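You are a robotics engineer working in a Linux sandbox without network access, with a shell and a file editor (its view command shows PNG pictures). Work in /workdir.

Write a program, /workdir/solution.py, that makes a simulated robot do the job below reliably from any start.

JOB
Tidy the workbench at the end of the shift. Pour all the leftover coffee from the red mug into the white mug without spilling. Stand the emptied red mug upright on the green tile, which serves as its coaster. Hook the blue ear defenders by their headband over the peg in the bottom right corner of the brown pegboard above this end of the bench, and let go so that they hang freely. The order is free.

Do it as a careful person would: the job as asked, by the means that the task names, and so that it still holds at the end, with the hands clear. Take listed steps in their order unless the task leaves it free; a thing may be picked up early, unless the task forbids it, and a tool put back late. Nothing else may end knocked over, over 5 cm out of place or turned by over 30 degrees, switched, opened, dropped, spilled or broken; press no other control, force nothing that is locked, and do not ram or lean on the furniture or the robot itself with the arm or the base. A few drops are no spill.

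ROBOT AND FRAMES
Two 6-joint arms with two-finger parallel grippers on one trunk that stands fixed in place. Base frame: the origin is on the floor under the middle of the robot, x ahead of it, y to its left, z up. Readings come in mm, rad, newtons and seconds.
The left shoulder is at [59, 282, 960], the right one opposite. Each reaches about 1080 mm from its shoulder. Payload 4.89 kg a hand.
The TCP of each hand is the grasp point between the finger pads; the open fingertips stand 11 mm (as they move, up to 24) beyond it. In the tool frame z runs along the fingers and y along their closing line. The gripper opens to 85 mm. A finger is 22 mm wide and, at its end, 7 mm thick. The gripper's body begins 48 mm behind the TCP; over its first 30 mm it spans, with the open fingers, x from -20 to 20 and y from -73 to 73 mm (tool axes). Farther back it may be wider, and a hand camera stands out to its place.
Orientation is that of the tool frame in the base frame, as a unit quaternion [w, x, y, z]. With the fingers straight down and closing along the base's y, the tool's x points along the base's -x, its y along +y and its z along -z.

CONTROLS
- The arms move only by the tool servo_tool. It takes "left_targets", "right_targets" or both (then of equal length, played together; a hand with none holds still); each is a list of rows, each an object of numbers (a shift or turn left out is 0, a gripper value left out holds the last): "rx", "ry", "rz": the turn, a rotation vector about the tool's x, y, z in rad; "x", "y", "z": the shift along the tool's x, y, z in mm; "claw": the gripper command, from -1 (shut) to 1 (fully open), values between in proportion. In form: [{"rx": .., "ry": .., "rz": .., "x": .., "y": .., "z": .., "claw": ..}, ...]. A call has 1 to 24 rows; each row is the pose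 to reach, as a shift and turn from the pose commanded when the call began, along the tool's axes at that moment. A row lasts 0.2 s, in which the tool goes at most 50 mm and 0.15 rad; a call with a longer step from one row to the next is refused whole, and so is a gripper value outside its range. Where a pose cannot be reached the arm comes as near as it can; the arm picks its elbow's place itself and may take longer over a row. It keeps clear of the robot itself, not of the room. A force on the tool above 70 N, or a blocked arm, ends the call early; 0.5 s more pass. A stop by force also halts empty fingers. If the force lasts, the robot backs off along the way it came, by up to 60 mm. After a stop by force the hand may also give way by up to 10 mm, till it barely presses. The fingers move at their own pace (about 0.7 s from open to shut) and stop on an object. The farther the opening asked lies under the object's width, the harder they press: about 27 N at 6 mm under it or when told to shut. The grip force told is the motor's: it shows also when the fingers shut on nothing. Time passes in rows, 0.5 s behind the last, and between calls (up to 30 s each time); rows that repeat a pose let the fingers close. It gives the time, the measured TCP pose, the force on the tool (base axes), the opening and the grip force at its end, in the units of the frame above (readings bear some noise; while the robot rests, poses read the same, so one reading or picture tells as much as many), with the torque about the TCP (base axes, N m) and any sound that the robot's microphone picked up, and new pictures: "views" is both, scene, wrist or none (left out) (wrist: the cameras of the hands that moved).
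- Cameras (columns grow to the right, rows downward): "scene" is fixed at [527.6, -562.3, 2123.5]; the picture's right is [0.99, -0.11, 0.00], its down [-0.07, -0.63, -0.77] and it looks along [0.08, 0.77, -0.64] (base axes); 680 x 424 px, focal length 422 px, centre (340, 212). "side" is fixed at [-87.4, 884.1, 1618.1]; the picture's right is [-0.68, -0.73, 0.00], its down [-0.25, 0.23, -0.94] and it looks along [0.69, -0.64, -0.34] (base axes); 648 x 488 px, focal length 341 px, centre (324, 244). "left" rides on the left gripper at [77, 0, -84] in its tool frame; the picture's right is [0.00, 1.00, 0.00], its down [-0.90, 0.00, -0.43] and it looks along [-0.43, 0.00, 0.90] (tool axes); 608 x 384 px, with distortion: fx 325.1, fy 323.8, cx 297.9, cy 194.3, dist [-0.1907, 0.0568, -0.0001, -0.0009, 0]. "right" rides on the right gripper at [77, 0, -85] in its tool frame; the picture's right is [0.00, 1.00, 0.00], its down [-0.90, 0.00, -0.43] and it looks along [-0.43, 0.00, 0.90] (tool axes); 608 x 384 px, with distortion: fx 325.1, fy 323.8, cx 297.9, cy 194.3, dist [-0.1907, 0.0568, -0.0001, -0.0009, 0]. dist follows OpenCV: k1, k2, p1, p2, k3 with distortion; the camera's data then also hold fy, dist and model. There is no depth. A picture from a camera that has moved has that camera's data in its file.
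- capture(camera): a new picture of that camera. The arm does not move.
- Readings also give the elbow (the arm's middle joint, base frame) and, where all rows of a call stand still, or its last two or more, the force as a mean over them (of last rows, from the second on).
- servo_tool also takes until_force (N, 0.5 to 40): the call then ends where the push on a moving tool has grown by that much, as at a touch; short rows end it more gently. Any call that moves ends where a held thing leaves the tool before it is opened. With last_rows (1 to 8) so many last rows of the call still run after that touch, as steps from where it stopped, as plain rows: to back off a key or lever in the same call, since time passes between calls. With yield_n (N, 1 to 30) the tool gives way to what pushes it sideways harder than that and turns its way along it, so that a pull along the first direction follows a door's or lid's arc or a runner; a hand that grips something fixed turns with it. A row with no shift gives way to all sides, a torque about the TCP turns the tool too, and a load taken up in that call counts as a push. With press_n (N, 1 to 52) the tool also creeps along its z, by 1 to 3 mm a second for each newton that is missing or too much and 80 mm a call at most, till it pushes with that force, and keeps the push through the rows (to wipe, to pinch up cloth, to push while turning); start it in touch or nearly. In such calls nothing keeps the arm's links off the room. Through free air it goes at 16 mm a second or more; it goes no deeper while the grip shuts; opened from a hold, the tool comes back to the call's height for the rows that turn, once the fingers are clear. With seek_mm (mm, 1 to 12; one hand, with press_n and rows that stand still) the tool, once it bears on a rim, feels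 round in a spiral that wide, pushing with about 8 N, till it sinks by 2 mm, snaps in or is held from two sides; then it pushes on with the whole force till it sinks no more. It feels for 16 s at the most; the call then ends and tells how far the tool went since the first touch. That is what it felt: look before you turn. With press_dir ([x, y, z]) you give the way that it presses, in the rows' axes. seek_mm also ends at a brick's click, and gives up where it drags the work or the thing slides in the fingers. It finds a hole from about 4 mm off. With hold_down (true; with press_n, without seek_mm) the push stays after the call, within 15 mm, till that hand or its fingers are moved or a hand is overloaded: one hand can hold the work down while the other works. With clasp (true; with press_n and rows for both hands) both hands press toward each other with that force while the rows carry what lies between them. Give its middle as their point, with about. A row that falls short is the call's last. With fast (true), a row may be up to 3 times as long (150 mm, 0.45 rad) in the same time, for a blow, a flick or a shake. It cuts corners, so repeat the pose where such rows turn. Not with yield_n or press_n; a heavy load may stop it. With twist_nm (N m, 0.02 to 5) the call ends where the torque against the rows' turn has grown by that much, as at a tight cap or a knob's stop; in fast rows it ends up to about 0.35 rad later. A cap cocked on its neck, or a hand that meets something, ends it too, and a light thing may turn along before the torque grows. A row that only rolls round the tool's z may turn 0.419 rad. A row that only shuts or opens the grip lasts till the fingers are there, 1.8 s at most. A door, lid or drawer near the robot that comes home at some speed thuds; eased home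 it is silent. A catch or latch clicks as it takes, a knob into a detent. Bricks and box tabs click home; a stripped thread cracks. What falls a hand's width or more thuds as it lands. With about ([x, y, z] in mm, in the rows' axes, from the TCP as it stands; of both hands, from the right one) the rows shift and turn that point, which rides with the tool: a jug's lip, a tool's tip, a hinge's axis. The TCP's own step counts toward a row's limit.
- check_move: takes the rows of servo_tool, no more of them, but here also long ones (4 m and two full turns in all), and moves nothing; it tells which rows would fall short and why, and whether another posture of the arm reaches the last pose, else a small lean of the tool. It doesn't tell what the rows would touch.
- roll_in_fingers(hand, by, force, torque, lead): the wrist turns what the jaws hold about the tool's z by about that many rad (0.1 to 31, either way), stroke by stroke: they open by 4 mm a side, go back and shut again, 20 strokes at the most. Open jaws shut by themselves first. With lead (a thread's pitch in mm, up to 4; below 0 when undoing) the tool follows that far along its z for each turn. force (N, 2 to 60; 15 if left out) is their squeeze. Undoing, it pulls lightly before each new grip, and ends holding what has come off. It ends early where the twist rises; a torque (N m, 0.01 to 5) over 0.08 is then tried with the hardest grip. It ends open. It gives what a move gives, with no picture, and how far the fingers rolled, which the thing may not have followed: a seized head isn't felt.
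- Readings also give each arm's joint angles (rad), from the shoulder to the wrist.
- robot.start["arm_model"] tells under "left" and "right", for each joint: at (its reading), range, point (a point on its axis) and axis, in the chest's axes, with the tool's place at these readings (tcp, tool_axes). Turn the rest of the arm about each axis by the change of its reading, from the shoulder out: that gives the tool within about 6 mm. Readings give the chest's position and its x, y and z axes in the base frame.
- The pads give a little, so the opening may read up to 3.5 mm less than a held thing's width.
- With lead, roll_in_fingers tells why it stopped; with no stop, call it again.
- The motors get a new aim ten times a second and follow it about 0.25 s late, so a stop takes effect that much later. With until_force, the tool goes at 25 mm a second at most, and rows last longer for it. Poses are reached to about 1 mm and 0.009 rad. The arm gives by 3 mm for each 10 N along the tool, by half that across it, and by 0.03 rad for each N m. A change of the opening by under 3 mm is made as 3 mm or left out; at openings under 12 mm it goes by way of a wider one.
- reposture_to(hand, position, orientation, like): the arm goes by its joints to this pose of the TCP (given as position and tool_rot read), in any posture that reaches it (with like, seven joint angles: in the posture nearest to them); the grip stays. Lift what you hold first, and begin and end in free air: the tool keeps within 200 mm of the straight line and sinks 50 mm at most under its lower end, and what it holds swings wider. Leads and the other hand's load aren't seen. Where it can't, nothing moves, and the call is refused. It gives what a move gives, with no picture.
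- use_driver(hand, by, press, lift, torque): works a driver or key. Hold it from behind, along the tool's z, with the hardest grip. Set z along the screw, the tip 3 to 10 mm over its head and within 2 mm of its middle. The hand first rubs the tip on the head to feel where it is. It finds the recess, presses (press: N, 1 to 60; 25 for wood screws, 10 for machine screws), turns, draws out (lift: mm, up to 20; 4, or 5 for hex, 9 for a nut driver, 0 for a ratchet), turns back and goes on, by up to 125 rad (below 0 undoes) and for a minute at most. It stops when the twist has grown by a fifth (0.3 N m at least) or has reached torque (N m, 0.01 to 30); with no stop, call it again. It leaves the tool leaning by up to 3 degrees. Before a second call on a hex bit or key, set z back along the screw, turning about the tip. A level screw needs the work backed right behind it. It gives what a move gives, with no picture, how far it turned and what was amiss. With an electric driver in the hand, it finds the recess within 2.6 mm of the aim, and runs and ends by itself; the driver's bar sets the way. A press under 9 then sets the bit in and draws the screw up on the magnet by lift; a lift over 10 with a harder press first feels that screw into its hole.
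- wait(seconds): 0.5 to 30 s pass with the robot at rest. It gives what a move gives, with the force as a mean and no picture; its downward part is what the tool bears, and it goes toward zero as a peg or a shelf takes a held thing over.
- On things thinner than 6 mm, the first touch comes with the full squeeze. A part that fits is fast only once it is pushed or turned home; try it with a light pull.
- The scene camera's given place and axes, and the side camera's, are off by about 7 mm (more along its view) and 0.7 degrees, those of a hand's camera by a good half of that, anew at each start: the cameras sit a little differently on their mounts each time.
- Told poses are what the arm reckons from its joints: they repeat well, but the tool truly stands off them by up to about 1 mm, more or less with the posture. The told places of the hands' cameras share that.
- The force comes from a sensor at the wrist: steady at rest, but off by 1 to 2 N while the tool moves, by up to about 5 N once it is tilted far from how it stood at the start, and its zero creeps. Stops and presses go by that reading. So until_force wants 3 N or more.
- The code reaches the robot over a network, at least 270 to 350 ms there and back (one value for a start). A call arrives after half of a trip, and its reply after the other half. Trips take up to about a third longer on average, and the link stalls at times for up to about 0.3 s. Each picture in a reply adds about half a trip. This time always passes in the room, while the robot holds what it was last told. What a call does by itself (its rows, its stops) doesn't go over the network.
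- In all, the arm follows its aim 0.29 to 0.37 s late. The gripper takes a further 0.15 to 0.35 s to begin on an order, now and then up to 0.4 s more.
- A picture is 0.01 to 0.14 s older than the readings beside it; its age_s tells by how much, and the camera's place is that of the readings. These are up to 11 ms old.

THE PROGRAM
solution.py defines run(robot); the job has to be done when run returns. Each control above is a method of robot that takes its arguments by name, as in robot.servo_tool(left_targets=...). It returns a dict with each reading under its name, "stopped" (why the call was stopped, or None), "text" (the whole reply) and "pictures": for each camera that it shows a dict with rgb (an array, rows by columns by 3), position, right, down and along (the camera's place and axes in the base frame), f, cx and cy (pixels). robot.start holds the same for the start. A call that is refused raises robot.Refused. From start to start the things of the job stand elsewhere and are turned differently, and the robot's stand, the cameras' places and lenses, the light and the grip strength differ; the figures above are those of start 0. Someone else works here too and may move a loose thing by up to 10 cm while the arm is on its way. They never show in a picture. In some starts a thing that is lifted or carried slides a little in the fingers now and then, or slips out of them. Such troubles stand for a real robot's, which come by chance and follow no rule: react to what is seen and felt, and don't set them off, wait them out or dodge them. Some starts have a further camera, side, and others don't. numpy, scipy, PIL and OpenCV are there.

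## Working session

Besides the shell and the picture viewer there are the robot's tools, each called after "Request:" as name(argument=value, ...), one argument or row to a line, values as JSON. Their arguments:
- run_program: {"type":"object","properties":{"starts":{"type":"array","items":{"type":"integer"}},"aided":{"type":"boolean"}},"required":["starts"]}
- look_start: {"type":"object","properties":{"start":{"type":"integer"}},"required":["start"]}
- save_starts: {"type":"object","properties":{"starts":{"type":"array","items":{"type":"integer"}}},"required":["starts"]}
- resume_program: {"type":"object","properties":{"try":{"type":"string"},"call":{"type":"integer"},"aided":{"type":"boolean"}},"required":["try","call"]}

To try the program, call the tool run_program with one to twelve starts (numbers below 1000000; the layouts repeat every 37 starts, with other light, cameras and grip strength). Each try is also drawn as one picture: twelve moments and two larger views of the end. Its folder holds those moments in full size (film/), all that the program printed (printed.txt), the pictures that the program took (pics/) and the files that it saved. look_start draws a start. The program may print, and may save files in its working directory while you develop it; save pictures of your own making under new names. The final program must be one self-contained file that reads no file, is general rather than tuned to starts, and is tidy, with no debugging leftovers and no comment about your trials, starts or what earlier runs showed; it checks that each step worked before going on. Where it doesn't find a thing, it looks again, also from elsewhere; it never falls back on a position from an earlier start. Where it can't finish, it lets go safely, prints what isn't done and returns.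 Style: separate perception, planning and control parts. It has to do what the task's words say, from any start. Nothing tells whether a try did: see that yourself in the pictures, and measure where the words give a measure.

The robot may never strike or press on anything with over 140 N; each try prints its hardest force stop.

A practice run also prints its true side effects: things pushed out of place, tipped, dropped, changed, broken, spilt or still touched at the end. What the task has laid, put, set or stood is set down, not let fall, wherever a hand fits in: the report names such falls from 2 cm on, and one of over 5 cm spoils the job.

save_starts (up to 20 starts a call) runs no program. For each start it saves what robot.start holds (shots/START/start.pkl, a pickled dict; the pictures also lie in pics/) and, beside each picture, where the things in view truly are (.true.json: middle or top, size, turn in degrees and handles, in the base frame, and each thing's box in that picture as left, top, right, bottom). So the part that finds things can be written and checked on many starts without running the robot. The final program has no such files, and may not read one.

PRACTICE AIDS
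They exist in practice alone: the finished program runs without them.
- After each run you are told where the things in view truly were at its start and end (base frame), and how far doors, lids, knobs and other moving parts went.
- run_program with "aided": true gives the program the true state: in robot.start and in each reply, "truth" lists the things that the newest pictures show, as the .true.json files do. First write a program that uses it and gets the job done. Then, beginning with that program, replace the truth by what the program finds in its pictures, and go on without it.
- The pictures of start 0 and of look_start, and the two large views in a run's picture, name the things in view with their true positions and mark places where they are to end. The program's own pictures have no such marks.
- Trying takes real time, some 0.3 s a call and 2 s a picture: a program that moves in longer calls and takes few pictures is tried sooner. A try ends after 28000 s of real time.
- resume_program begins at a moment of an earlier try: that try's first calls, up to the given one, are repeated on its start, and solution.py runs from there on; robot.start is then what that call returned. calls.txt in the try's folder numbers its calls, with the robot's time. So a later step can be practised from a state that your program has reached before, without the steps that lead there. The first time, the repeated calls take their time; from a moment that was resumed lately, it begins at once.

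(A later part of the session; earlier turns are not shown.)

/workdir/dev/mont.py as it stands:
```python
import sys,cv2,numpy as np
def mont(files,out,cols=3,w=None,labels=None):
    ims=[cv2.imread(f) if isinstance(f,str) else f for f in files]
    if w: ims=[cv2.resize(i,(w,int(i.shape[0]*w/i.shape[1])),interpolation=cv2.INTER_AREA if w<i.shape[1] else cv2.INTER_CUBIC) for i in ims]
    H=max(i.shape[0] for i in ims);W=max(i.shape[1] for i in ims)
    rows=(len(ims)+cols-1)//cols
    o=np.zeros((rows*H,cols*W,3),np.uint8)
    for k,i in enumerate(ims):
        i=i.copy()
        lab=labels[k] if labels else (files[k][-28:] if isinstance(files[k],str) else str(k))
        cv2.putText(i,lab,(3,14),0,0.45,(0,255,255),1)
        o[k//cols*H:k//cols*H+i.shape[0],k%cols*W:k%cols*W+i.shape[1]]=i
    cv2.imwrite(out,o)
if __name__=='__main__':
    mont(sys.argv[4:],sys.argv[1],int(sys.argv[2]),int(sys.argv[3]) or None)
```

```bash
cd /workdir/dev; cat parts/3_plan.py parts/4_control.py
```

```text
# ======================================================================================
# Planning
# ======================================================================================

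MARGIN = 15.0           # kept from the furniture
LIFT = 118.0            # takes a thing over all else on the bench
CUP_OPENING = 61.0      # leaves room for one finger between the cups
OPENINGS = {RED: FULL_OPENING, DEFENDERS: CUP_OPENING}
PEEK_PITCH = 58.0       # the tool's slope when it looks past the mug that it holds
POUR_FROM, POUR_TO = 45.0, 106.0

# Poses of the tool that belong together, the way to the first, and what was chosen for them.
Plan = namedtuple("Plan", "route poses choice")


class Arm:
    """Closed-form kinematics of one arm, with the elbow up and the wrist unflipped."""

    UPPER, FORE, WRIST_OFFSET, WRIST_LINK, HAND = 425.0, 392.0, 134.0, 100.0, 242.0

    def __init__(self, side, start):
        model = start["arm_model"][side]
        self.sign = 1.0 if side == "left" else -1.0
        self.base = np.add(start["chest position"], model["point"][0])
        self.limits = np.delete(model["range"], 2, axis=0).T

    def body(self, tool):
        """Balls that cover the arm and its open hand at this tool pose."""
        arm = self.links(self.solve(tool[None])[0])[1][0]
        return np.vstack([arm, placed_balls(tool, hand_balls(FULL_OPENING))])

    def _plane(self, swing):
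        """The direction in which the arm reaches, and the one across it toward the trunk."""
        ahead = outward(np.degrees(swing))
        return ahead, self.sign * np.cross(ahead, Z)

    def links(self, joints):
        """Tool poses, and balls that cover the arm, from the shoulder to the wrist."""
        ahead, across = self._plane(-self.sign * joints[:, 0])

        def leaning(angle):
            return np.sin(angle)[:, None] * ahead + np.cos(angle)[:, None] * Z

        wrist_angle = joints[:, 1] + joints[:, 2] - joints[:, 3]
        link = leaning(wrist_angle + np.pi / 2)
        pointing = np.cos(joints[:, 4:5]) * across - np.sin(joints[:, 4:5]) * leaning(wrist_angle)
        upper = self.UPPER * leaning(joints[:, 1])
        fore = self.FORE * leaning(joints[:, 1] + joints[:, 2])
        elbow = self.base + upper
        knuckle = elbow + fore + self.WRIST_OFFSET * across
        wrist = knuckle + self.WRIST_LINK * link
        tools = frame(-link, pointing, wrist + self.HAND * pointing)
        tools = tools @ spin(-self.sign * joints[:, 5:6] * Z)
        parts = [(self.base + 138 * across + share * upper, 66) for share in (0, 0.25, 0.5, 0.75, 1)]
        parts += [(elbow + share * fore, 52) for share in np.linspace(0, 1, 7)]
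        parts += [(knuckle - 65 * across, 50), (knuckle - 15 * link, 55), (knuckle + 45 * link, 48),
                  (wrist - 15 * pointing, 55), (wrist + 55 * pointing, 46)]
        return tools, np.stack([balls(radius, centres) for centres, radius in parts], 1)

    def solve(self, tools):
        """Joint angles for tool poses, and how far (rad) they keep from limits and singular postures."""
        pointing = tools[:, :3, 2]
        wrist = spot(tools) - self.HAND * pointing - self.base
        radius = norm(wrist[:, :2], axis=1)
        sidestep = np.arcsin(np.minimum(self.WRIST_OFFSET / radius, 1))
        swing = np.radians(heading(wrist)) + self.sign * sidestep
        ahead, across = self._plane(swing)
        bend = np.arccos(np.clip(dot(across, pointing), -1, 1))
        wrist_angle = np.arctan2(-dot(pointing, ahead), -pointing[:, 2])
        link = np.cos(wrist_angle)[:, None] * ahead - np.sin(wrist_angle)[:, None] * Z
        knuckle = wrist - self.WRIST_LINK * link
        reach, height = dot(knuckle, ahead), knuckle[:, 2]
        cosine = (reach ** 2 + height ** 2 - self.UPPER ** 2 - self.FORE ** 2) / (2 * self.UPPER * self.FORE)
        elbow = np.arccos(np.clip(cosine, -1, 1))
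        shoulder = np.arctan2(reach, height) - np.arctan2(
            self.FORE * np.sin(elbow), self.UPPER + self.FORE * np.cos(elbow))
        nod = (shoulder + elbow - wrist_angle + 1.3) % (2 * np.pi) - 1.3
        roll = np.arctan2(dot(tools[:, :3, 0], np.cross(link, pointing)), -dot(tools[:, :3, 0], link))
        joints = np.stack([-self.sign * swing, shoulder, elbow, nod, bend, -self.sign * roll], 1)
        slack = np.min([(joints - self.limits[0]).min(1) - 0.01, (self.limits[1] - joints).min(1) - 0.01,
                        np.sin(bend) - 0.28, elbow - 0.2, 0.95 - sidestep], axis=0)
        return joints, slack


def box_gap(spheres, boxes):
    """Least distance from each set of balls to the boxes."""
    centres = spheres[:, :, None, :3]
    excess = np.maximum(boxes[:, 0] - centres, centres - boxes[:, 1])
    distance = norm(np.maximum(excess, 0), axis=-1) + np.minimum(excess.max(-1), 0)
    return (distance - spheres[:, :, 3:]).min((1, 2))


def ball_gap(spheres, others):
    """Least distance from each set of balls to other balls."""
    a, b = spheres[..., :3], others[..., :3]
    square = dot(a, a)[..., None] + dot(b, b)[..., None, :] - 2 * a @ b.swapaxes(-1, -2)
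    return (np.sqrt(np.maximum(square, 0)) - spheres[..., 3:] - others[..., None, :, 3]).min((1, 2))


def travel(joints, others):
    """A measure of the effort to go between postures."""
    steps = abs(joints - others) * [2, 2, 1.5, 1, 1, 0.7]
    return steps.max(-1) + 0.2 * steps.sum(-1)


def cheapest(costs, count):
    return [index for index in np.argsort(costs)[:count] if np.isfinite(costs[index])]


def pitched(pitch):
    """The tool pointing along x and down by this much, with its camera on top."""
    return turn(Y, pitch) @ frame(Z, X)


def aimed(eyes, target, picture_down, above=6.0):
    """Tool poses whose camera sees the target from these places, so far above the picture's middle."""
    along = target - np.asarray(eyes, float)
    return frame(np.cross(picture_down, along), along, eyes) @ turn(X, -above) @ inv(CAMERA_MOUNT)


def mug_grasps():
    """Side grasps whose fingers and body clear the handle, each with a penalty."""
    front, behind = (45, 38, 52, 25, 10), (145, 160, 175)
    for pitch, height, short, headings, penalty in (
            (30, 60, 5, front, 0), (45, 64, 3, front, 1), (58, 65, 0, front, 2.5),
            (48, 70, 2, behind[1:], 3), (58, 67, 0, behind, 4)):
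        for off, sign in product(headings, (1, -1)):
            grasp = turn(Z, sign * off) @ shift(height * Z) @ pitched(pitch) @ shift(-short * Z)
            yield grasp, penalty + (0.03 * abs(off - 45) if off in front else 0)


def cup_grasps():
    """Grasps of one ear cup from above, with the camera away from the headband, each with a penalty."""
    for side, low, tilt, twist in product((-1, 1), (0, 12, 22), (20, 12, 28), (0, 4, -4, 7, -7)):
        grasp = shift([side * CUP_MIDDLE, -low, 18]) @ turn(Z, twist) @ turn(X, tilt) @ frame(-Y, -Z)
        yield grasp, 0.09 * low + 0.05 * abs(tilt - 20) + 0.6 * abs(twist)


def mug_approach(mug, grasp):
    """Tool poses from above and behind a mug to the grasp."""
    tool = mug @ grasp
    back = -0.57 * outward(heading(tool[..., :3, 2])) + 0.82 * Z
    return np.stack([shift(distance * back) @ tool for distance in (95, 60, 30, 0)], -3)


def cup_approach(defenders, grasp):
    return defenders @ grasp @ shift(np.outer((95, 60, 30, 0), -Z))


def pouring(white, grasp, direction, lip, tilts):
    """Tool poses that tip the held mug toward a direction, its lip staying over the white mug.

    lip is the heading of the pouring lip in the held mug's frame.
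    """
    height = np.interp(tilts, (0, 28, 45, 55, 68, 80), (112, 100, 46, 34, 24, 21))
    height += max(0, 0.6 * (abs(wrapped(lip - heading(grasp[:3, 2]))) - 45))    # a finger is under the lip
    over = shift(np.outer(height + MUG_HEIGHT, Z) - 10 * X)
    tipped = turn(Y, tilts) @ shift([-MUG_RADIUS, 0, -MUG_HEIGHT]) @ turn(Z, -lip) @ grasp
    return shift(spot(white)) @ turn(Z, direction)[..., None, :, :] @ over @ tipped


def presenting(peg, lean, skew):
    """The ear defenders with their cups on the board and the headband, leaning in, over the peg."""
    cups = [-CUP_AXES[1] - 0.42 * abs(skew), 0, PRONG_TIP + 26 - BAND_APEX]
    return peg @ shift(cups) @ turn(Z, skew) @ turn(Y, lean) @ frame(-Y, -X)


class Planner:
    """Chooses reachable poses and ways for one arm that keep clear of everything known."""

    BULGES = np.array(list(product((0, -80, -170, -280, 90), (0, 100, -100, 220, -220), (0, 50, 120, 220))))

    def __init__(self, arm, things):
        self.arm = arm
        self.things = things
        self.room = None
        self.other_arm = np.zeros((0, 4))

    # ---- what is free

    def check(self, tools, load=None, opening=FULL_OPENING, touch=(), extra=()):
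        """Joint angles, their slack and the clearance, for tool poses.

        touch names what may be touched: things, or the load to let it meet the furniture.
        extra lists more boxes to keep out of.
        """
        joints, slack = self.arm.solve(tools)
        gap = np.full(len(tools), -np.inf)
        reached = slack > -0.1
        if not reached.any():
            return joints, slack, gap
        arm = self.arm.links(joints[reached])[1]
        hand = placed_balls(tools[reached], hand_balls(opening))
        laden = hand
        if load:
            carried = placed_balls(tools[reached] @ inv(load.grasp), SOLIDS[load.name])
            laden = np.concatenate([hand, carried], 1)
        moving = np.concatenate([arm[:, 5:], laden], 1)
        gaps = [ball_gap(laden, arm[:, :12]), ball_gap(arm[:, 14:], arm[:, :5]),
                box_gap(moving, TRUNK) - MARGIN]
        if len(self.other_arm):
            gaps.append(ball_gap(moving, self.other_arm) - 2 * MARGIN)
        solids = [placed_balls(pose, SOLIDS[name]) for name, pose in self.things.items()
                  if name in SOLIDS and name not in touch and not (load and name == load.name)]
        if solids:
            gaps.append(2 * ball_gap(moving, np.vstack(solids)) - 6)
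        if self.room is not None:
            body = np.concatenate([arm, hand if load and load.name in touch else laden], 1)
            body[..., :3] = placed(inv(self.room), body[..., :3])
            gaps.append(box_gap(body, np.concatenate([FURNITURE, *extra])) - MARGIN)
        gap[reached] = np.min(gaps, axis=0)
        return joints, slack, gap

    def rate(self, sequences, **conditions):
        """The cost of each sequence of poses (infinite if it can't be run), and its joint angles."""
        count, length = sequences.shape[:2]
        joints, slack, gap = self.check(sequences.reshape(-1, 4, 4), **conditions)
        joints = joints.reshape(count, length, 6)
        slack, gap = slack.reshape(count, length).min(1), gap.reshape(count, length).min(1)
        jump = abs(np.diff(joints, axis=1, prepend=joints[:, :1])).max((1, 2))
        cost = np.clip(20 - gap, 0, 20) / 8 + np.clip(0.15 - slack, 0, 1) * 12
        return np.where((slack > 0) & (gap > 0) & (jump < 1.2), cost, np.inf), joints

    def route(self, start, goal, load=None, opening=FULL_OPENING):
        """Tool poses from start to goal, over all that is on the bench; a held mug stays level."""
        shares = np.linspace(0, 1, 97)
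        ends = self.arm.solve(np.stack([start, goal]))[0]
        if load and load.name == RED:
            swing = wrapped(heading(goal[:3, 1]) - heading(start[:3, 1]))
            ways = []
            for angle, span in product((swing, swing - np.copysign(360, swing)),
                                       ((0, 1), (0.25, 0.75), (0, 0.55), (0.45, 1))):
                way = turn(Z, np.interp(shares, span, (0, angle))) @ between(start, turn(Z, -angle) @ goal, shares)
                way[:, :3, 3] = spot(between(start, goal, shares))
                ways.append(way)
        else:
            ways = [self.arm.links(np.linspace(*ends, len(shares)))[0], between(start, goal, shares)]
        conditions = dict(load=load, opening=opening, extra=(BENCH_CLUTTER, PEG_SPACE))
        bulges = shift(self.BULGES[:, None] * np.sin(np.pi * shares)[:, None])
        for way in ways:
            costs = self.rate(bulges[:, 8:-8:4] @ way[8:-8:4], **conditions)[0] + norm(self.BULGES, axis=1) / 90
            for index in cheapest(costs, 4):
                path = bulges[index] @ way
                joints, slack, gap = self.check(path, **conditions)
                if (slack.min() > min(0, slack[0]) - 0.005 and gap.min() > min(0, gap[0], gap[-1]) - 1
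                        and abs(np.diff(joints, axis=0)).max() < 0.3):
                    return path
        return None

    def _best(self, what, start, sequences, costs, choices, serves=None, **conditions):
        """The cheapest sequence to whose first pose there is a route and which serves what follows."""
        costs = costs + travel(self.arm.solve(sequences[:, 0])[0], self.arm.solve(start[None])[0])
        for index in cheapest(costs, 16 if serves else 5):
            route = self.route(start, sequences[index, 0], **conditions)
            if route is not None:
                plan = Plan(route, sequences[index], choices[index])
                if serves is None or serves(plan):
                    return plan
        raise NoWay(f"there is no clear way to {what}")

    # ---- looking

    def reach(self, start, tools, penalties=0.0, **conditions):
        """A plan to the handiest of these poses."""
        costs = self.rate(tools[:, None], extra=(BENCH_CLUTTER, PEG_SPACE), **conditions)[0] + penalties
        return self._best("a viewpoint", start, tools[:, None], costs, tools, **conditions)

    def look_ahead(self, start, pan, height):
        """A plan to look level from in front of the arm's shoulder."""
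        eyes = np.array([[ahead, self.arm.sign * aside, height] for ahead, aside in product((360, 400), (320, 370))])
        return self.reach(start, aimed(eyes, eyes + outward(pan), Z, 0), 0.5 * np.arange(len(eyes)))

    def look_at_board(self, start, target, aside):
        """A plan to see a place on the pegboard from so far to its left."""
        offsets = np.array(list(product((-370, -420), (aside, 0.6 * aside), (0, -70, -140))))
        eyes = target + offsets @ self.room[:3, :3].T
        penalties = 0.02 * norm(offsets - offsets[0], axis=1)
        return self.reach(start, np.vstack([aimed(eyes, target, up, 0) for up in (Z, -Z)]), np.tile(penalties, 2))

    def park(self, start):
        """A plan to a place near the trunk, out of the other arm's way."""
        places = [[ahead, self.arm.sign * aside, 1330] for ahead, aside in product((330, 380), (400, 460, 340))]
        return self.reach(start, shift(places) @ frame(-X, -Z), 0.5 * np.arange(len(places)))

    def look_down(self, start, target, distance, **conditions):
        """A plan to see a place on the bench from as nearly overhead as is handy."""
        roll, lean = np.array(list(product(range(0, 360, 20), (0, 12, -12, 24, -24, 36, -36)))).T
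        slant = turn(Z, roll) @ turn(Y, lean)
        tools = aimed(target + distance * slant[:, :3, 2], target, slant[:, :3, 0])
        return self.reach(start, tools, 0.15 * abs(lean), **conditions)

    def peek(self, start, target, load, onward):
        """A plan to see a place on the bench over the rim of the held mug, on the way to a further pose."""
        direction, height = np.array(list(product(range(0, 360, 15), (305, 345)))).T
        rise = BENCH_TOP + height - target[2]
        eyes = target + rise[:, None] * (Z - outward(direction) / np.tan(np.radians(63)))
        tools = turn(Z, direction) @ pitched(PEEK_PITCH)
        tools = shift(eyes - spot(tools @ CAMERA_MOUNT)) @ tools
        detour = 1.5 * travel(self.arm.solve(tools)[0], self.arm.solve(onward[None])[0])
        return self.reach(start, tools, 0.01 * height + detour, load=load, opening=2 * MUG_RADIUS)

    def carry(self, start, rest, load):
        """A plan to a place over where the load is to rest."""
        tools = shift(np.outer((LIFT, LIFT + 30), Z)) @ rest @ load.grasp
        return self.reach(start, tools, load=load, opening=OPENINGS[load.name])

    # ---- the ear defenders

    def _hangs(self, peg, grasp):
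        choices = list(product((17, 12, 22, 8), (0, 6, -6, 12, -12)))
        out = -peg[:3, 0]
        steps = shift([100 * out, 40 * out, -4 * out, 6 * out - 60 * Z, 90 * out - 45 * Z])
        sequences = np.stack([steps @ presenting(peg, *choice) @ grasp for choice in choices])
        costs = self.rate(sequences, load=Load(DEFENDERS, grasp), opening=CUP_OPENING, touch=[DEFENDERS])[0]
        return sequences, costs + [0.15 * abs(lean - 17) + 0.2 * abs(skew) for lean, skew in choices], choices

    def hang(self, start, peg, load):
        """A plan to a place in front of the peg; the choice is the lean and skew to present at."""
        return self._best("the peg", start, *self._hangs(peg, load.grasp), load=load, opening=CUP_OPENING)

    def pick_defenders(self, start, peg):
        """A plan to a grasp, its choice, with which they can be hung."""
        grasps, penalties = zip(*cup_grasps())
        sequences = np.stack([cup_approach(self.things[DEFENDERS], grasp) for grasp in grasps])
        lifted = np.concatenate([sequences, shift(LIFT * Z) @ sequences[:, -1:]], 1)
        costs = self.rate(lifted, opening=CUP_OPENING, touch=[DEFENDERS])[0] + penalties
        for index in np.flatnonzero(np.isfinite(costs)):
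            costs[index] += self._hangs(peg, grasps[index])[1].min()
        return self._best("the ear defenders", start, sequences, costs, grasps, opening=CUP_OPENING)

    # ---- the mug

    def _pours(self, grasp):
        approach = heading(grasp[:3, 2])
        offsets = [off for off in (0, 20, -20, 40, -40, 65, -65, 90, -90)
                   if abs(wrapped(approach + off)) > 34]
        directions = np.arange(0, 360, 15)
        tilts = np.array([0, 20, 35, 47, 60, 72, 84, 95, POUR_TO + 4])
        sequences = np.concatenate([pouring(self.things[WHITE], grasp, directions, approach + off, tilts)
                                    for off in offsets])
        costs, joints = self.rate(sequences, load=Load(RED, grasp), opening=2 * MUG_RADIUS)
        costs += 0.06 * abs(np.repeat(offsets, len(directions))) + 0.3 * travel(joints[:, 0], joints[:, -1])
        return sequences, costs, [(to, approach + off) for off, to in product(offsets, directions)]

    def _stands(self, foot, grasp):
        yaws = np.arange(0, 360, 10) - heading(grasp[:3, 2])
        mugs = shift(foot) @ turn(Z, yaws)
        down = shift(np.outer((LIFT, 60, 0), Z)) @ (mugs @ grasp)[:, None]
        costs = self.rate(down, load=Load(RED, grasp), touch=[RED])[0]
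        return down, np.maximum(costs, self.rate(mug_approach(mugs, grasp), touch=[RED])[0]), yaws

    def pour(self, start, load):
        """A plan to a place over the white mug; the choice is the direction and lip to pour with."""
        return self._best("pour", start, *self._pours(load.grasp), load=load, opening=2 * MUG_RADIUS)

    def stand(self, start, foot, load):
        """A plan to a place over the point where the held mug is to stand."""
        return self._best("stand the mug", start, *self._stands(foot, load.grasp),
                          load=load, opening=2 * MUG_RADIUS)

    def pick_mug(self, start, to_pour):
        """A plan to a grasp, its choice, that serves for the pouring, if any, and for the tile."""
        grasps, penalties = zip(*mug_grasps())
        sequences = mug_approach(self.things[RED], np.stack(grasps))
        lifted = np.concatenate([sequences, shift(LIFT * Z) @ sequences[:, -1:]], 1)
        costs, joints = self.rate(lifted, touch=[RED])
        costs += penalties
        coaster = placed(self.things[TILE], TILE_SIZE[2] * Z)[0]
        for index in np.flatnonzero(np.isfinite(costs)):
            stages = [self._pours(grasps[index])] if to_pour else []
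            total, last = np.zeros(1), joints[index, -1:]
            for poses, stage_costs, _ in stages + [self._stands(coaster, grasps[index])]:
                first = self.arm.solve(poses[:, 0])[0]
                total = (total + travel(first[:, None], last)).min(1) + stage_costs
                last = first
            costs[index] += total.min()

        def serves(plan):
            tool, load = shift(LIFT * Z) @ plan.poses[-1], Load(RED, plan.choice)
            try:
                return self.stand(self.pour(tool, load).poses[0] if to_pour else tool, coaster, load)
            except NoWay:
                return None

        return self._best("the red mug", start, sequences, costs, grasps, serves)


# ======================================================================================
# Control
# ======================================================================================

# The longest step and turn in one row of 0.2 s.
Pace = namedtuple("Pace", "shift turn")
BRISK, STEADY, SLOW, POURING = Pace(38, 7), Pace(18, 3.2), Pace(9, 2), Pace(8, 0.95)
MAX_ROWS, RAMP_ROWS = 24, 4


def timed(path, pace, ramp):
    """Poses along a path, one for each row, split into calls that each start and end softly."""
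    distances, angles = apart(path[:-1], path[1:])
    clock = np.r_[0, np.cumsum(np.maximum(distances / pace.shift, angles / pace.turn) + 1e-6)]
    calls = int(np.ceil(clock[-1] / (MAX_ROWS - ramp)))
    for count in range(1, MAX_ROWS + 1):
        rows = np.arange(1, count + 1)
        speeds = np.minimum(np.minimum(rows, rows[::-1]) / (ramp + 1), 1)
        if speeds.sum() >= clock[-1] / calls:
            break
    times = (np.arange(calls)[:, None] + np.cumsum(speeds) / speeds.sum()) / calls * clock[-1]
    times = np.minimum(times.ravel(), clock[-1])
    poses = shift(np.stack([np.interp(times, clock, values) for values in spot(path).T], 1))
    poses[:, :3, :3] = Slerp(clock, Rotation.from_matrix(path[:, :3, :3]))(times).as_matrix()
    return poses.reshape(calls, count, 4, 4)


class Hand:
    """One arm with its gripper and camera."""

    def __init__(self, robot, side):
        self.robot, self.side = robot, side
        self.reading = robot.start
        self.mount = inv(self.pose) @ camera_pose(robot.start["pictures"][side])
        self.correction = np.eye(4)

    @property
    def pose(self):
        pose = shift(self.reading[f"{self.side}_position"])
        pose[:3, :3] = Rotation.from_quat(np.roll(self.reading[f"{self.side}_tool_rot"], -1)).as_matrix()
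        return pose

    @property
    def opening(self):
        return self.reading[f"{self.side}_gripper_width"]

    def _servo(self, rows, **guard):
        try:
            self.reading = self.robot.servo_tool(**{f"{self.side}_targets": rows}, **guard)
        except self.robot.Refused as refusal:
            raise Setback(f"a move was refused: {refusal}") from refusal
        return self.reading["stopped"]

    def _follow(self, path, pace, ramp, **guard):
        """Gives the reason if the arm was stopped on the way."""
        for poses in timed(np.vstack([self.pose[None], np.reshape(path, (-1, 4, 4))]), pace, ramp):
            steps = inv(self.pose) @ poses
            rows = [dict(zip(("x", "y", "z", "rx", "ry", "rz"), values))
                    for values in np.c_[spot(steps), rotvec(steps)].tolist()]
            stopped = self._servo(rows, **guard)
            if stopped:
                return stopped
            distance, angle = apart(self.pose, poses[-1])
            if distance > 25 or angle > 8:
                raise Setback(f"the {self.side} arm fell short of its aim")
        return None

    def move(self, path, pace=BRISK):
        """Follow a path through free air."""
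        stopped = self._follow(path, pace, RAMP_ROWS)
        if stopped:
            raise Setback(f"the {self.side} arm was {stopped}")

    def feel(self, path, step, force):
        """Follow a path in short steps till the hand meets this force; tells whether it did."""
        return bool(self._follow(path, Pace(step, 2), 0, until_force=force))

    def grip(self, opening):
        self._servo([{"claw": 2 * opening / FULL_OPENING - 1}])

    def pause(self, seconds):
        self.reading = self.robot.wait(seconds=seconds)

    def picture(self):
        return self.robot.capture(camera=self.side)["pictures"][self.side]

    def view(self):
        """What the camera sees now, and the tool's pose at that moment."""
        picture = self.picture()
        return View(picture, self.correction), camera_pose(picture) @ inv(self.mount)
```

```bash
cd /workdir/dev; cat parts/5_job.py; cat debug.py; cat sol.py
```

```text
# ======================================================================================
# The job
# ======================================================================================

LOOKOUTS = ((0, 1520), (-35, 1480), (35, 1440), (0, 1400))      # pan and height
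SURVEY = ((-370, 230), (-370, -70), (-520, 80), (-220, 80))     # places on the bench, in the room's frame
HELD_WIDTHS = {RED: (72, 81), DEFENDERS: (44, 57)}
APPROACHES = {RED: mug_approach, DEFENDERS: cup_approach}
HUNG, POURED, STOOD = "hanging up the ear defenders", "pouring the coffee", "standing the red mug on the tile"


def retried(times, step, *arguments):
    """Run a step till it works, so many times at the most."""
    for _ in range(times - 1):
        try:
            return step(*arguments)
        except Setback as setback:
            print(f"Trying again: {setback}.")
    return step(*arguments)


class Job:
    def __init__(self, robot):
        self.things = {}        # where each thing was last seen at rest
        self.hands = [Hand(robot, side) for side in ("left", "right")]
        self.planners = [Planner(Arm(hand.side, robot.start), self.things) for hand in self.hands]
        self.hand = self.planner = self.peg = self.load = None
        self.to_do = [HUNG, POURED, STOOD]

    def use(self, index):
        """Make this arm the one that moves."""
        self.hand, self.planner = self.hands[index], self.planners[index]
        self.planner.other_arm = self.planners[1 - index].arm.body(self.hands[1 - index].pose)

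    def go(self, choose, *arguments):
        """Have a plan made from where the hand is, and travel to its first pose."""
        plan = choose(self.hand.pose, *arguments)
        self.hand.move(plan.route, STEADY if self.load else BRISK)
        return plan

    def visit(self, choose, *arguments):
        """Travel to a viewpoint if there is a way; tells whether there was."""
        try:
            self.go(choose, *arguments)
        except NoWay:
            return False
        return True

    # ---- getting to know the place

    def find_workplace(self):
        """Find the pegboard, choose the arm nearer to it and park the other, then find the peg."""
        pictures = [[hand.picture()] for hand in self.hands]
        for pan, height in LOOKOUTS:
            for index in (0, 1):
                self.use(index)
                if self.visit(self.planner.look_ahead, pan, height):
                    pictures[index].append(self.hand.picture())
            board = find_board([View(picture, np.eye(4)) for taken in pictures for picture in taken[1:]])
            if board is not None:
                break
        else:
            raise Setback("the pegboard is nowhere to be seen")
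        self.note_board(board)
        worker = int(board[1, 3] < 0)
        self.use(1 - worker)
        self.go(self.planner.park)
        self.use(worker)
        self.find_peg(board, pictures[worker])

    def note_board(self, board):
        for planner in self.planners:
            planner.room = shift(-board[2, 3] * Z) @ board

    def find_peg(self, board, earlier):
        """Find the peg from two or more sides; the same pictures tell how the camera sits."""
        pictures = []
        for aside in (-130, 130, 0, -240, 220, -60):
            if not self.visit(self.planner.look_at_board, placed(board, [0, 100, 220])[0], aside):
                continue
            pictures.append(self.hand.picture())
            correction = camera_correction(earlier + pictures, self.hand.mount) if len(pictures) > 1 else None
            if correction is None:
                continue
            self.hand.correction = correction
            views = [View(picture, correction) for picture in earlier[1:] + pictures]
            board = fit_board(views, board)
            self.note_board(board)
            self.peg = find_peg(views[-len(pictures):], board)
            if self.peg is not None:
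                return
        raise Setback("the peg could not be made out")

    # ---- keeping track of the things

    def look(self):
        """A view with the fingers and the load blanked out. It notes how the load lies in the fingers."""
        view, tool = self.hand.view()
        holds_mug = self.load and self.load.name == RED
        if not holds_mug:
            view.hide(tool, finger_solids(self.hand.opening))
        if self.load:
            self.note_load(view, tool)
        if holds_mug:
            view.hide(tool, finger_solids(self.hand.opening))
            view.hide(tool @ inv(self.load.grasp), MUG_AND_HANDLE)
        return view

    def holds(self, name):
        low, high = HELD_WIDTHS[name]
        return low < self.hand.opening < high

    def note_load(self, view, tool):
        if not self.holds(self.load.name):
            raise Setback(f"the {self.load.name} slipped from the fingers")
        held = find_held(view, tool, self.load)
        if held is not None:
            self.load = Load(self.load.name, inv(held) @ tool)

    def coaster(self):
        return spot(self.things[TILE]) + TILE_SIZE[2] * Z

    def spot_again(self, view, name, share=0.5):
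        """Look for a thing round its last place. Gives how far it has moved, or None if it doesn't show."""
        last = self.things[name]
        places = spot(last) * [1, 1, 0] + BENCH_TOP * Z + lattice(120, 60)
        if name == RED and TILE in self.things:
            places = np.vstack([places, self.coaster() + lattice(30, 60)])
        pose = find(view, name, places, last, share)
        if pose is None:
            return None
        self.things[name] = pose
        distance, angle = apart(pose, last)
        return distance + (0 if name == TILE else angle)

    def survey(self, names):
        """Look over the bench till these things have been seen."""
        missing = set(names)
        cells = BENCH_AREA.mean(0) + lattice(330, 60)[:, :2]
        cells = placed(self.planner.room, np.c_[cells, np.full(len(cells), BENCH_TOP)])
        for place in SURVEY:
            if not self.visit(self.planner.look_down, placed(self.planner.room, [*place, BENCH_TOP])[0], 500):
                continue
            view = self.look()
            for name in sorted(missing):
                pose = find(view, name, cells)
                if pose is not None:
                    self.things[name] = pose
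                    missing.remove(name)
            if not missing:
                return
        raise Setback(f"not to be seen on the bench: {', '.join(sorted(missing))}")

    def locate(self, name):
        """Make sure of a thing's pose from overhead, searching the bench if it has gone; gives the view."""
        for distance in (300, 340, 280, 380):
            if name not in self.things:
                self.survey([name])
            self.go(self.planner.look_down, spot(self.things[name]) * [1, 1, 0] + (BENCH_TOP + 60) * Z, distance)
            view = self.look()
            if self.spot_again(view, name) is not None:
                return view
            del self.things[name]
        raise Setback(f"the {name} could not be made out")

    def peek_at(self, name, onward):
        """Make sure of a thing's pose while the red mug is in the hand."""
        last = spot(self.things[name]) + (70 if name == WHITE else 0) * Z
        for offset in (0 * X, -90 * X, 90 * Y, -90 * Y, 90 * X):
            if (self.visit(self.planner.peek, last + offset, self.load, onward)
                    and self.spot_again(self.look(), name) is not None):
                return
        raise Setback(f"the {name} could not be made out")

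    # ---- taking and setting down

    def take(self, name, choose, *arguments):
        """Grasp a thing, following it if it is moved, and lift it."""
        hand = self.hand
        self.locate(name)
        hand.grip(OPENINGS[name])
        for _ in range(4):
            grasp = self.go(choose, *arguments).choice
            moved = self.spot_again(self.look(), name)
            if moved is not None and moved < 15:
                hand.move(APPROACHES[name](self.things[name], grasp)[1], STEADY)
                moved = self.spot_again(self.look(), name)
                if moved is not None and moved < 10:
                    break
                hand.move(shift(50 * Z) @ hand.pose, STEADY)
            self.locate(name)
        else:
            raise Setback(f"the {name} could not be lined up with")
        way = APPROACHES[name](self.things[name], grasp)
        hand.feel(way[1:], 5, 5)
        if apart(hand.pose, way[-1])[0] < 7:
            hand.grip(0)
            if self.holds(name):
                self.load = Load(name, inv(self.things[name]) @ hand.pose)
                hand.move(shift(LIFT * Z) @ hand.pose, SLOW)
                self.look()
                return
        self.let_go(name, way)
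        raise Setback(f"the grasp of the {name} missed")

    def let_go(self, name, way):
        """Open the fingers and back out along the way that they came in."""
        self.hand.grip(OPENINGS[name])
        self.load = None
        self.hand.move(self.hand.pose @ inv(way[-1]) @ way[::-1], Pace(12, 2))

    def set_down(self, rest):
        """Lower the load from above till it bears at this pose, and let go."""
        hand, name = self.hand, self.load.name
        hand.move(shift(45 * Z) @ rest @ self.load.grasp, STEADY)
        self.look()
        tool = rest @ self.load.grasp
        hand.move(shift(10 * Z) @ tool, SLOW)
        if not hand.feel(shift(-14 * Z) @ tool, 2, 4):
            hand.move(shift(LIFT * Z) @ tool, SLOW)
            raise Setback(f"the {name} found nothing to bear on")
        self.things[name] = rest
        self.let_go(name, APPROACHES[name](rest, self.load.grasp))

    def free_hand(self):
        """Put back what the hand still holds, and leave it open above the bench."""
        low = BENCH_TOP + 140 - self.hand.pose[2, 3]
        if low > 5:
            self.hand.move(shift(low * Z) @ self.hand.pose, SLOW)
        if self.load and self.holds(self.load.name):
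            rest = self.things[self.load.name]
            self.go(self.planner.carry, rest, self.load)
            self.set_down(rest)
        self.load = None
        self.hand.grip(FULL_OPENING)

    # ---- the ear defenders

    def hook_on(self):
        """Bring the headband over the prongs, by feeling for the board, and lower it till it bears."""
        hand, inward = self.hand, self.peg[:3, 0]
        presented = presenting(self.peg, *self.go(self.planner.hang, self.peg, self.load).choice)
        for distance in (75, 30):
            self.look()
            hand.move(shift(-distance * inward) @ presented @ self.load.grasp, SLOW)
        touched = hand.feel(shift(15 * inward) @ presented @ self.load.grasp, 3, 6)
        self.look()
        if touched and self.lower_onto_prongs():
            return
        self.look()
        hand.move(shift(max(0, PRONG_TIP + 32 - self.headband()[0][2]) * Z - 4 * inward) @ hand.pose, SLOW)
        hand.feel(shift(-100 * inward) @ hand.pose, 5, 6)
        raise Setback("the headband did not come to bear on the peg")

    def headband(self):
        """The held headband's apex in the peg's frame, and how far the ear defenders reach along its x."""
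        held = inv(self.peg) @ self.hand.pose @ inv(self.load.grasp)
        solid = placed_balls(held, DEFENDER_BALLS)
        return placed(held, BAND_APEX * Y)[0], (solid[:, 0] + solid[:, 3]).max()

    def lower_onto_prongs(self):
        """From touching the board, centre the headband over the prongs and lower it; tells if it bears there."""
        apex, board = self.headband()
        if board < -15:
            return False
        clear = max(2, PRONG_REACH / 2 - (board - apex[0]))
        above = shift(self.peg[:3, :3] @ [-clear, -apex[1], 0]) @ self.hand.pose
        self.hand.move(above, SLOW)
        touched = self.hand.feel(shift(-(apex[2] + 16) * Z) @ above, 3, 4)
        self.look()
        return touched and self.headband()[0][2] < PRONG_TIP / 2

    def hang_defenders(self):
        self.free_hand()
        self.take(DEFENDERS, self.planner.pick_defenders, self.peg)
        retried(3, self.hook_on)
        self.let_go(DEFENDERS, shift(np.outer((100, 0), -self.hand.pose[:3, 2])) @ self.hand.pose)
        del self.things[DEFENDERS]
        for aside in (None, -60, 60, -160):
            if aside and not self.visit(self.planner.look_at_board, spot(hanging(self.peg)), aside):
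                continue
            if find_hanging(self.look(), self.peg) is not None:
                self.things[DEFENDERS] = hanging(self.peg)
                self.to_do.remove(HUNG)
                return
        raise Setback("the ear defenders don't hang on the peg")

    # ---- the mug

    def check_aim(self):
        """With the mug half tipped, see that the white mug still stands under its lip."""
        view, aimed_at = self.look(), self.things[WHITE]
        if self.spot_again(view, WHITE) is None and share_in_view(view, WHITE, aimed_at) > 0.65:
            raise Setback("the white mug is no longer under the lip")
        if norm(spot(self.things[WHITE]) - spot(aimed_at)) > 20:
            raise Setback("the white mug has been moved")

    def drain(self, lip):
        """Hold the mug tipped till no more coffee shows in it."""
        for _ in range(4):
            self.hand.pause(2)
            view, tool = self.hand.view()
            if not coffee_shows(view, tool @ inv(self.load.grasp), lip):
                return
        raise Setback("coffee still shows in the red mug")

    def pour(self):
        """Tip the red mug over the white one in stages, minding how it lies in the fingers, and right it."""
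        self.peek_at(WHITE, self.planner.pour(self.hand.pose, self.load).poses[0])
        direction, lip = self.go(self.planner.pour, self.load).choice
        tilt, white = 0, self.things[WHITE]

        def tip(goal, pace):
            nonlocal tilt
            self.hand.move(pouring(white, self.load.grasp, direction, lip, np.linspace(tilt, goal, 20)), pace)
            tilt = goal

        self.look()
        try:
            tip(POUR_FROM, STEADY)
            self.check_aim()
            white = self.things[WHITE]
            for stage in np.linspace(POUR_FROM, POUR_TO, 5)[1:]:
                tip(stage, POURING)
                self.look()
            self.drain(lip)
        finally:
            if self.holds(RED):
                tip(0, STEADY)
        self.to_do.remove(POURED)

    def stand_mug(self):
        """Stand the held mug in the middle of the tile, and see that it stands there."""
        self.peek_at(TILE, self.planner.stand(self.hand.pose, self.coaster(), self.load).poses[0])
        rest = resting(RED, self.coaster(), self.go(self.planner.stand, self.coaster(), self.load).choice)
        self.set_down(rest)
        view = self.locate(RED)
        view.hide(self.things[RED], MUG_AND_HANDLE)
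        if self.spot_again(view, TILE, 0.3) is None:
            del self.things[TILE]
            raise Setback("the tile doesn't show under the red mug")
        if norm(spot(self.things[RED]) - self.coaster()) > 15:
            raise Setback("the red mug doesn't stand in the middle of the tile")
        self.to_do.remove(STOOD)

    def empty_and_stand_mug(self):
        self.free_hand()
        if TILE not in self.things:
            self.survey([TILE])
        if POURED in self.to_do:
            self.locate(WHITE)
        self.take(RED, self.planner.pick_mug, POURED in self.to_do)
        if POURED in self.to_do:
            retried(3, self.pour)
        self.stand_mug()

    def finish(self):
        self.free_hand()
        self.go(self.planner.park)


def attempt(times, step, *arguments):
    """Run a step that the job can go on without; tells whether it worked."""
    try:
        retried(times, step, *arguments)
    except Setback as setback:
        print(f"Giving up on this step: {setback}.")
        return False
    return True


def run(robot):
    job = Job(robot)
    if attempt(2, job.find_workplace):
        attempt(1, job.survey, [RED, WHITE, TILE, DEFENDERS])
        attempt(4, job.hang_defenders)
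        attempt(4, job.empty_and_stand_mug)
        attempt(2, job.finish)
    print(f"Not done: {'; '.join(job.to_do)}." if job.to_do else "All done.")


# ---------------------------------------------------------------- development logging
import pickle, time, traceback
np.set_printoptions(precision=1, suppress=True, linewidth=200)
_LOG, _STATE = [], {"truth": None, "t": 0, "n": 0}


def _say(*a):
    print(f"[{_STATE['t']:.0f}s #{_STATE['n']}]", *a, flush=True)


def _p(T):
    return "None" if T is None else f"{spot(T)} yaw {heading(T[:3, 0]):.0f}"


def _true(name):
    th = _STATE["truth"] or []
    key = {RED: "mug", WHITE: "mug", TILE: "subway tile", DEFENDERS: "ear defenders"}[name]
    return [t for t in th if t["name"] == key]


def _err(name, T):
    if T is None or not _true(name):
        return ""
    c = placed(T, {RED: [18.5, 0, 47.5], WHITE: [18.5, 0, 47.5], TILE: [0, 0, 4], DEFENDERS: [0, 46.6, 7.7]}[name])[0]
    t = min(_true(name), key=lambda t: norm(t["centre"] - c))
    o = f"ERR {c - t['centre']} yaw {wrapped((heading(T[:3, 0]) - t['yaw']) * (1 + (name == TILE))) / (1 + (name == TILE)):.0f} tilt {t['tilt']}"
    if name == DEFENDERS:
        o += f" handle@{placed(inv(T), t['handles'][0])[0]}"
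    return o


def _pack(v):
    if isinstance(v, View):
        return dict(view=True, picture=v.picture, pose=v.pose, hidden=np.packbits(np.isnan(v.maps["white"])))
    if isinstance(v, Load):
        return ("load", v.name, v.grasp)
    if isinstance(v, list):
        return [_pack(x) for x in v]
    return v


def _wrap(name, show):
    f = globals()[name]

    def g(*a):
        t = time.process_time(); r = f(*a)
        _LOG.append(dict(f=name, args=[_pack(x) for x in a], result=r, truth=_STATE["truth"], n=_STATE["n"]))
        _say(name, show(r, *a), f"{time.process_time() - t:.1f}s")
        return r
    globals()[name] = g


_wrap("find", lambda r, v, n, *a: f"{n} {_p(r)} " + ("" if r is None else f"{match(v, EDGES[n], r):.2f} ") + _err(n, r))
_wrap("find_held", lambda r, v, tool, l: "None" if r is None else f"{l.name} {match(v, EDGES[l.name], r):.2f} d {spot(inv(tool) @ r) - spot(inv(l.grasp))} rot {np.degrees(rotvec(inv(tool) @ r @ l.grasp))} " + _err(l.name, r))
_wrap("find_hanging", lambda r, v, peg: "None" if r is None else f"{match(v, EDGES[DEFENDERS], r):.2f} apex {placed(inv(peg) @ r, BAND_APEX * Y)[0]} cups {spot(inv(peg) @ r)} " + _err(DEFENDERS, r))
_wrap("find_board", lambda r, v: _p(r))
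_wrap("fit_board", lambda r, v, b: _p(r)) if 0 else None
_wrap("find_peg", lambda r, v, b: _p(r) + " board " + _p(b))
_wrap("camera_correction", lambda r, *a: "None" if r is None else f"{spot(r)} {np.degrees(rotvec(r))}")
_wrap("coffee_shows", lambda r, *a: r)


class _Robot:
    def __init__(self, robot):
        self._r, self.start, self.Refused = robot, robot.start, robot.Refused

    def __getattr__(self, name):
        def call(**k):
            r = getattr(self._r, name)(**k)
            _STATE["n"] += 1
            _STATE["t"] = r.get("time_s", _STATE["t"])
            if name == "capture":
                _STATE["truth"] = r.get("truth")
            side = "left" if "left_targets" in k else "right"
            if name == "servo_tool" and (r["stopped"] or "until_force" in k or "claw" in k[side + "_targets"][0]):
                _say("  ", {x: y for x, y in k.items() if "targets" not in x}, r[side + "_position"], "F", r[side + "_contact_force"], "w", r[side + "_gripper_width"], str(r["stopped"])[:110])
            return r
        return call


_go = Job.go


def _go2(self, choose, *a):
    t = time.process_time()

    def c(*b):
        plan = choose(*b)
        ch = plan.choice
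        if isinstance(ch, np.ndarray):
            ch = f"at {spot(ch)} z {ch[:3, 2].round(2).tolist()}"
        _say("go", self.hand.side, choose.__name__, spot(plan.poses[0]), ch, f"plan {time.process_time() - t:.1f}s")
        return plan
    return _go(self, c, *a)


Job.go = _go2
_run = run


def run(robot):
    try:
        _run(_Robot(robot))
    except Exception:
        print(traceback.format_exc())
    _say("end")
    pickle.dump(_LOG, open("log.pkl", "wb"))
import sys,json,pickle,time,glob,os
PARTS=sorted(glob.glob('/workdir/dev/parts/[0-9]_*.py'))
for f in PARTS: exec(compile(open(f).read(),f,'exec'))
from mont import mont
np.set_printoptions(precision=1,suppress=True,linewidth=200)
def load(path):
    p=json.load(open(path+'.json'));p={k:(np.array(v) if isinstance(v,list) else v) for k,v in p.items()}
    p['rgb']=cv2.imread(path+'.png')[:,:,::-1].copy();return p
def truth(things):
    o={};mugs=[t for t in things if t['name']=='mug'];peg=room=None
    for n,m in zip((RED,WHITE),mugs):
        c=np.array(m['centre'])-18.5*outward(m['yaw']);o[n]=resting(n,[c[0],c[1],m['foot_top_z'][0]],m['yaw'])
    for t in things:
        if t['name']=='subway tile':o[TILE]=resting(TILE,[*t['centre'][:2],860],t['yaw'])
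        if t['name']=='ear defenders':
            c=np.array(t['centre'])-46*outward(t['yaw']+90);o[DEFENDERS]=resting(DEFENDERS,[c[0],c[1],860],t['yaw'])
        if 'hook' in t['name']:
            peg=shift(t['top'])@turn(Z,t['yaw']+90)@shift([32,0,0]);room=peg@shift([0,-80,-1602])
    return o,peg,room
def start_truth(i): return truth(json.load(open(f'/workdir/shots/{i%37}/pics/000_scene.true.json'))['things'])
def tool_of(p): return frame(p['right'],p['along'],p['position'])@inv(CAMERA_MOUNT)
def mkview(p,fix=np.eye(4),opening=85,hide=True):
    v=View(p,fix)
    if hide:v.hide(tool_of(p),finger_solids(opening))
    return v
def draw(view,items,s=1,colour=None):
    im=view.picture['rgb'][:,:,::-1].copy()
    if colour: im=cv2.cvtColor((np.nan_to_num(view.maps[colour],nan=.5)*255).astype(np.uint8),cv2.COLOR_GRAY2BGR)
    else: im[np.isnan(view.maps['white'])]//=2;im[np.isnan(view.maps['white']),0]+=60
    im=cv2.resize(im,None,fx=s,fy=s,interpolation=cv2.INTER_CUBIC)
    for looks,pose in [(e,pose) for E,pose in items for e in E]:
        if pose is None:continue
        P,N=view.outline(looks,pose);a=view.project(P);b=view.project(P+2*N)
        for u,v in zip(a,b):
            cv2.line(im,tuple(((u+.5)*s).astype(int)),tuple(((v+.5)*s).astype(int)),(0,255,255),1);cv2.circle(im,tuple(((u+.5)*s).astype(int)),1,(0,255,0),-1)
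    return im
def err(a,b,mod=360):
    if a is None:return 'none'
    d=spot(a)-spot(b);y=(heading(a[:3,0])-heading(b[:3,0])+mod/2)%mod-mod/2
    return f'({d[0]:.1f},{d[1]:.1f},{y:.1f})'

_f=np.load('/workdir/dev/fix0.npy');FIX0=shift(_f[:3])@spin(_f[3:])
def unpack(x):
    if isinstance(x,dict) and x.get('view'):
        v=View(x['picture'],inv(camera_pose(x['picture']))@x['pose']);h=np.unpackbits(x['hidden']).reshape(x['picture']['rgb'].shape[:2])>0
        for m in v.maps.values():m[h]=np.nan
        return v
    if isinstance(x,tuple) and x and isinstance(x[0],str) and x[0]=='load':return Load(x[1],x[2])
    if isinstance(x,list):return [unpack(y) for y in x]
    return x
def log(run,f=None):
    d=glob.glob(f'/workdir/runs/{run:03d}_*')[0] if isinstance(run,int) else run
    return [e for e in pickle.load(open(d+'/log.pkl','rb')) if f is None or e['f']==f]
def args(e): return [unpack(x) for x in e['args']]
def terr(name,T,th):
    key={RED:"mug",WHITE:"mug",TILE:"subway tile",DEFENDERS:"ear defenders"}[name];tt=[t for t in th or [] if t['name']==key]
    if T is None or not tt:return ''
    c=placed(T,{RED:[18.5,0,47.5],WHITE:[18.5,0,47.5],TILE:[0,0,4],DEFENDERS:[0,46.6,7.7]}[name])[0];t=min(tt,key=lambda t:norm(t['centre']-c))
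    o=f"ERR {c-t['centre']} yaw {wrapped((heading(T[:3,0])-t['yaw'])*(1+(name==TILE)))/(1+(name==TILE)):.0f} dtilt {np.degrees(np.arccos(min(1,T[2,2])))-t['tilt']:.0f}"
    if name==DEFENDERS:o+=f" h@{placed(inv(T),t['handles'][0])[0]}"
    return o
```

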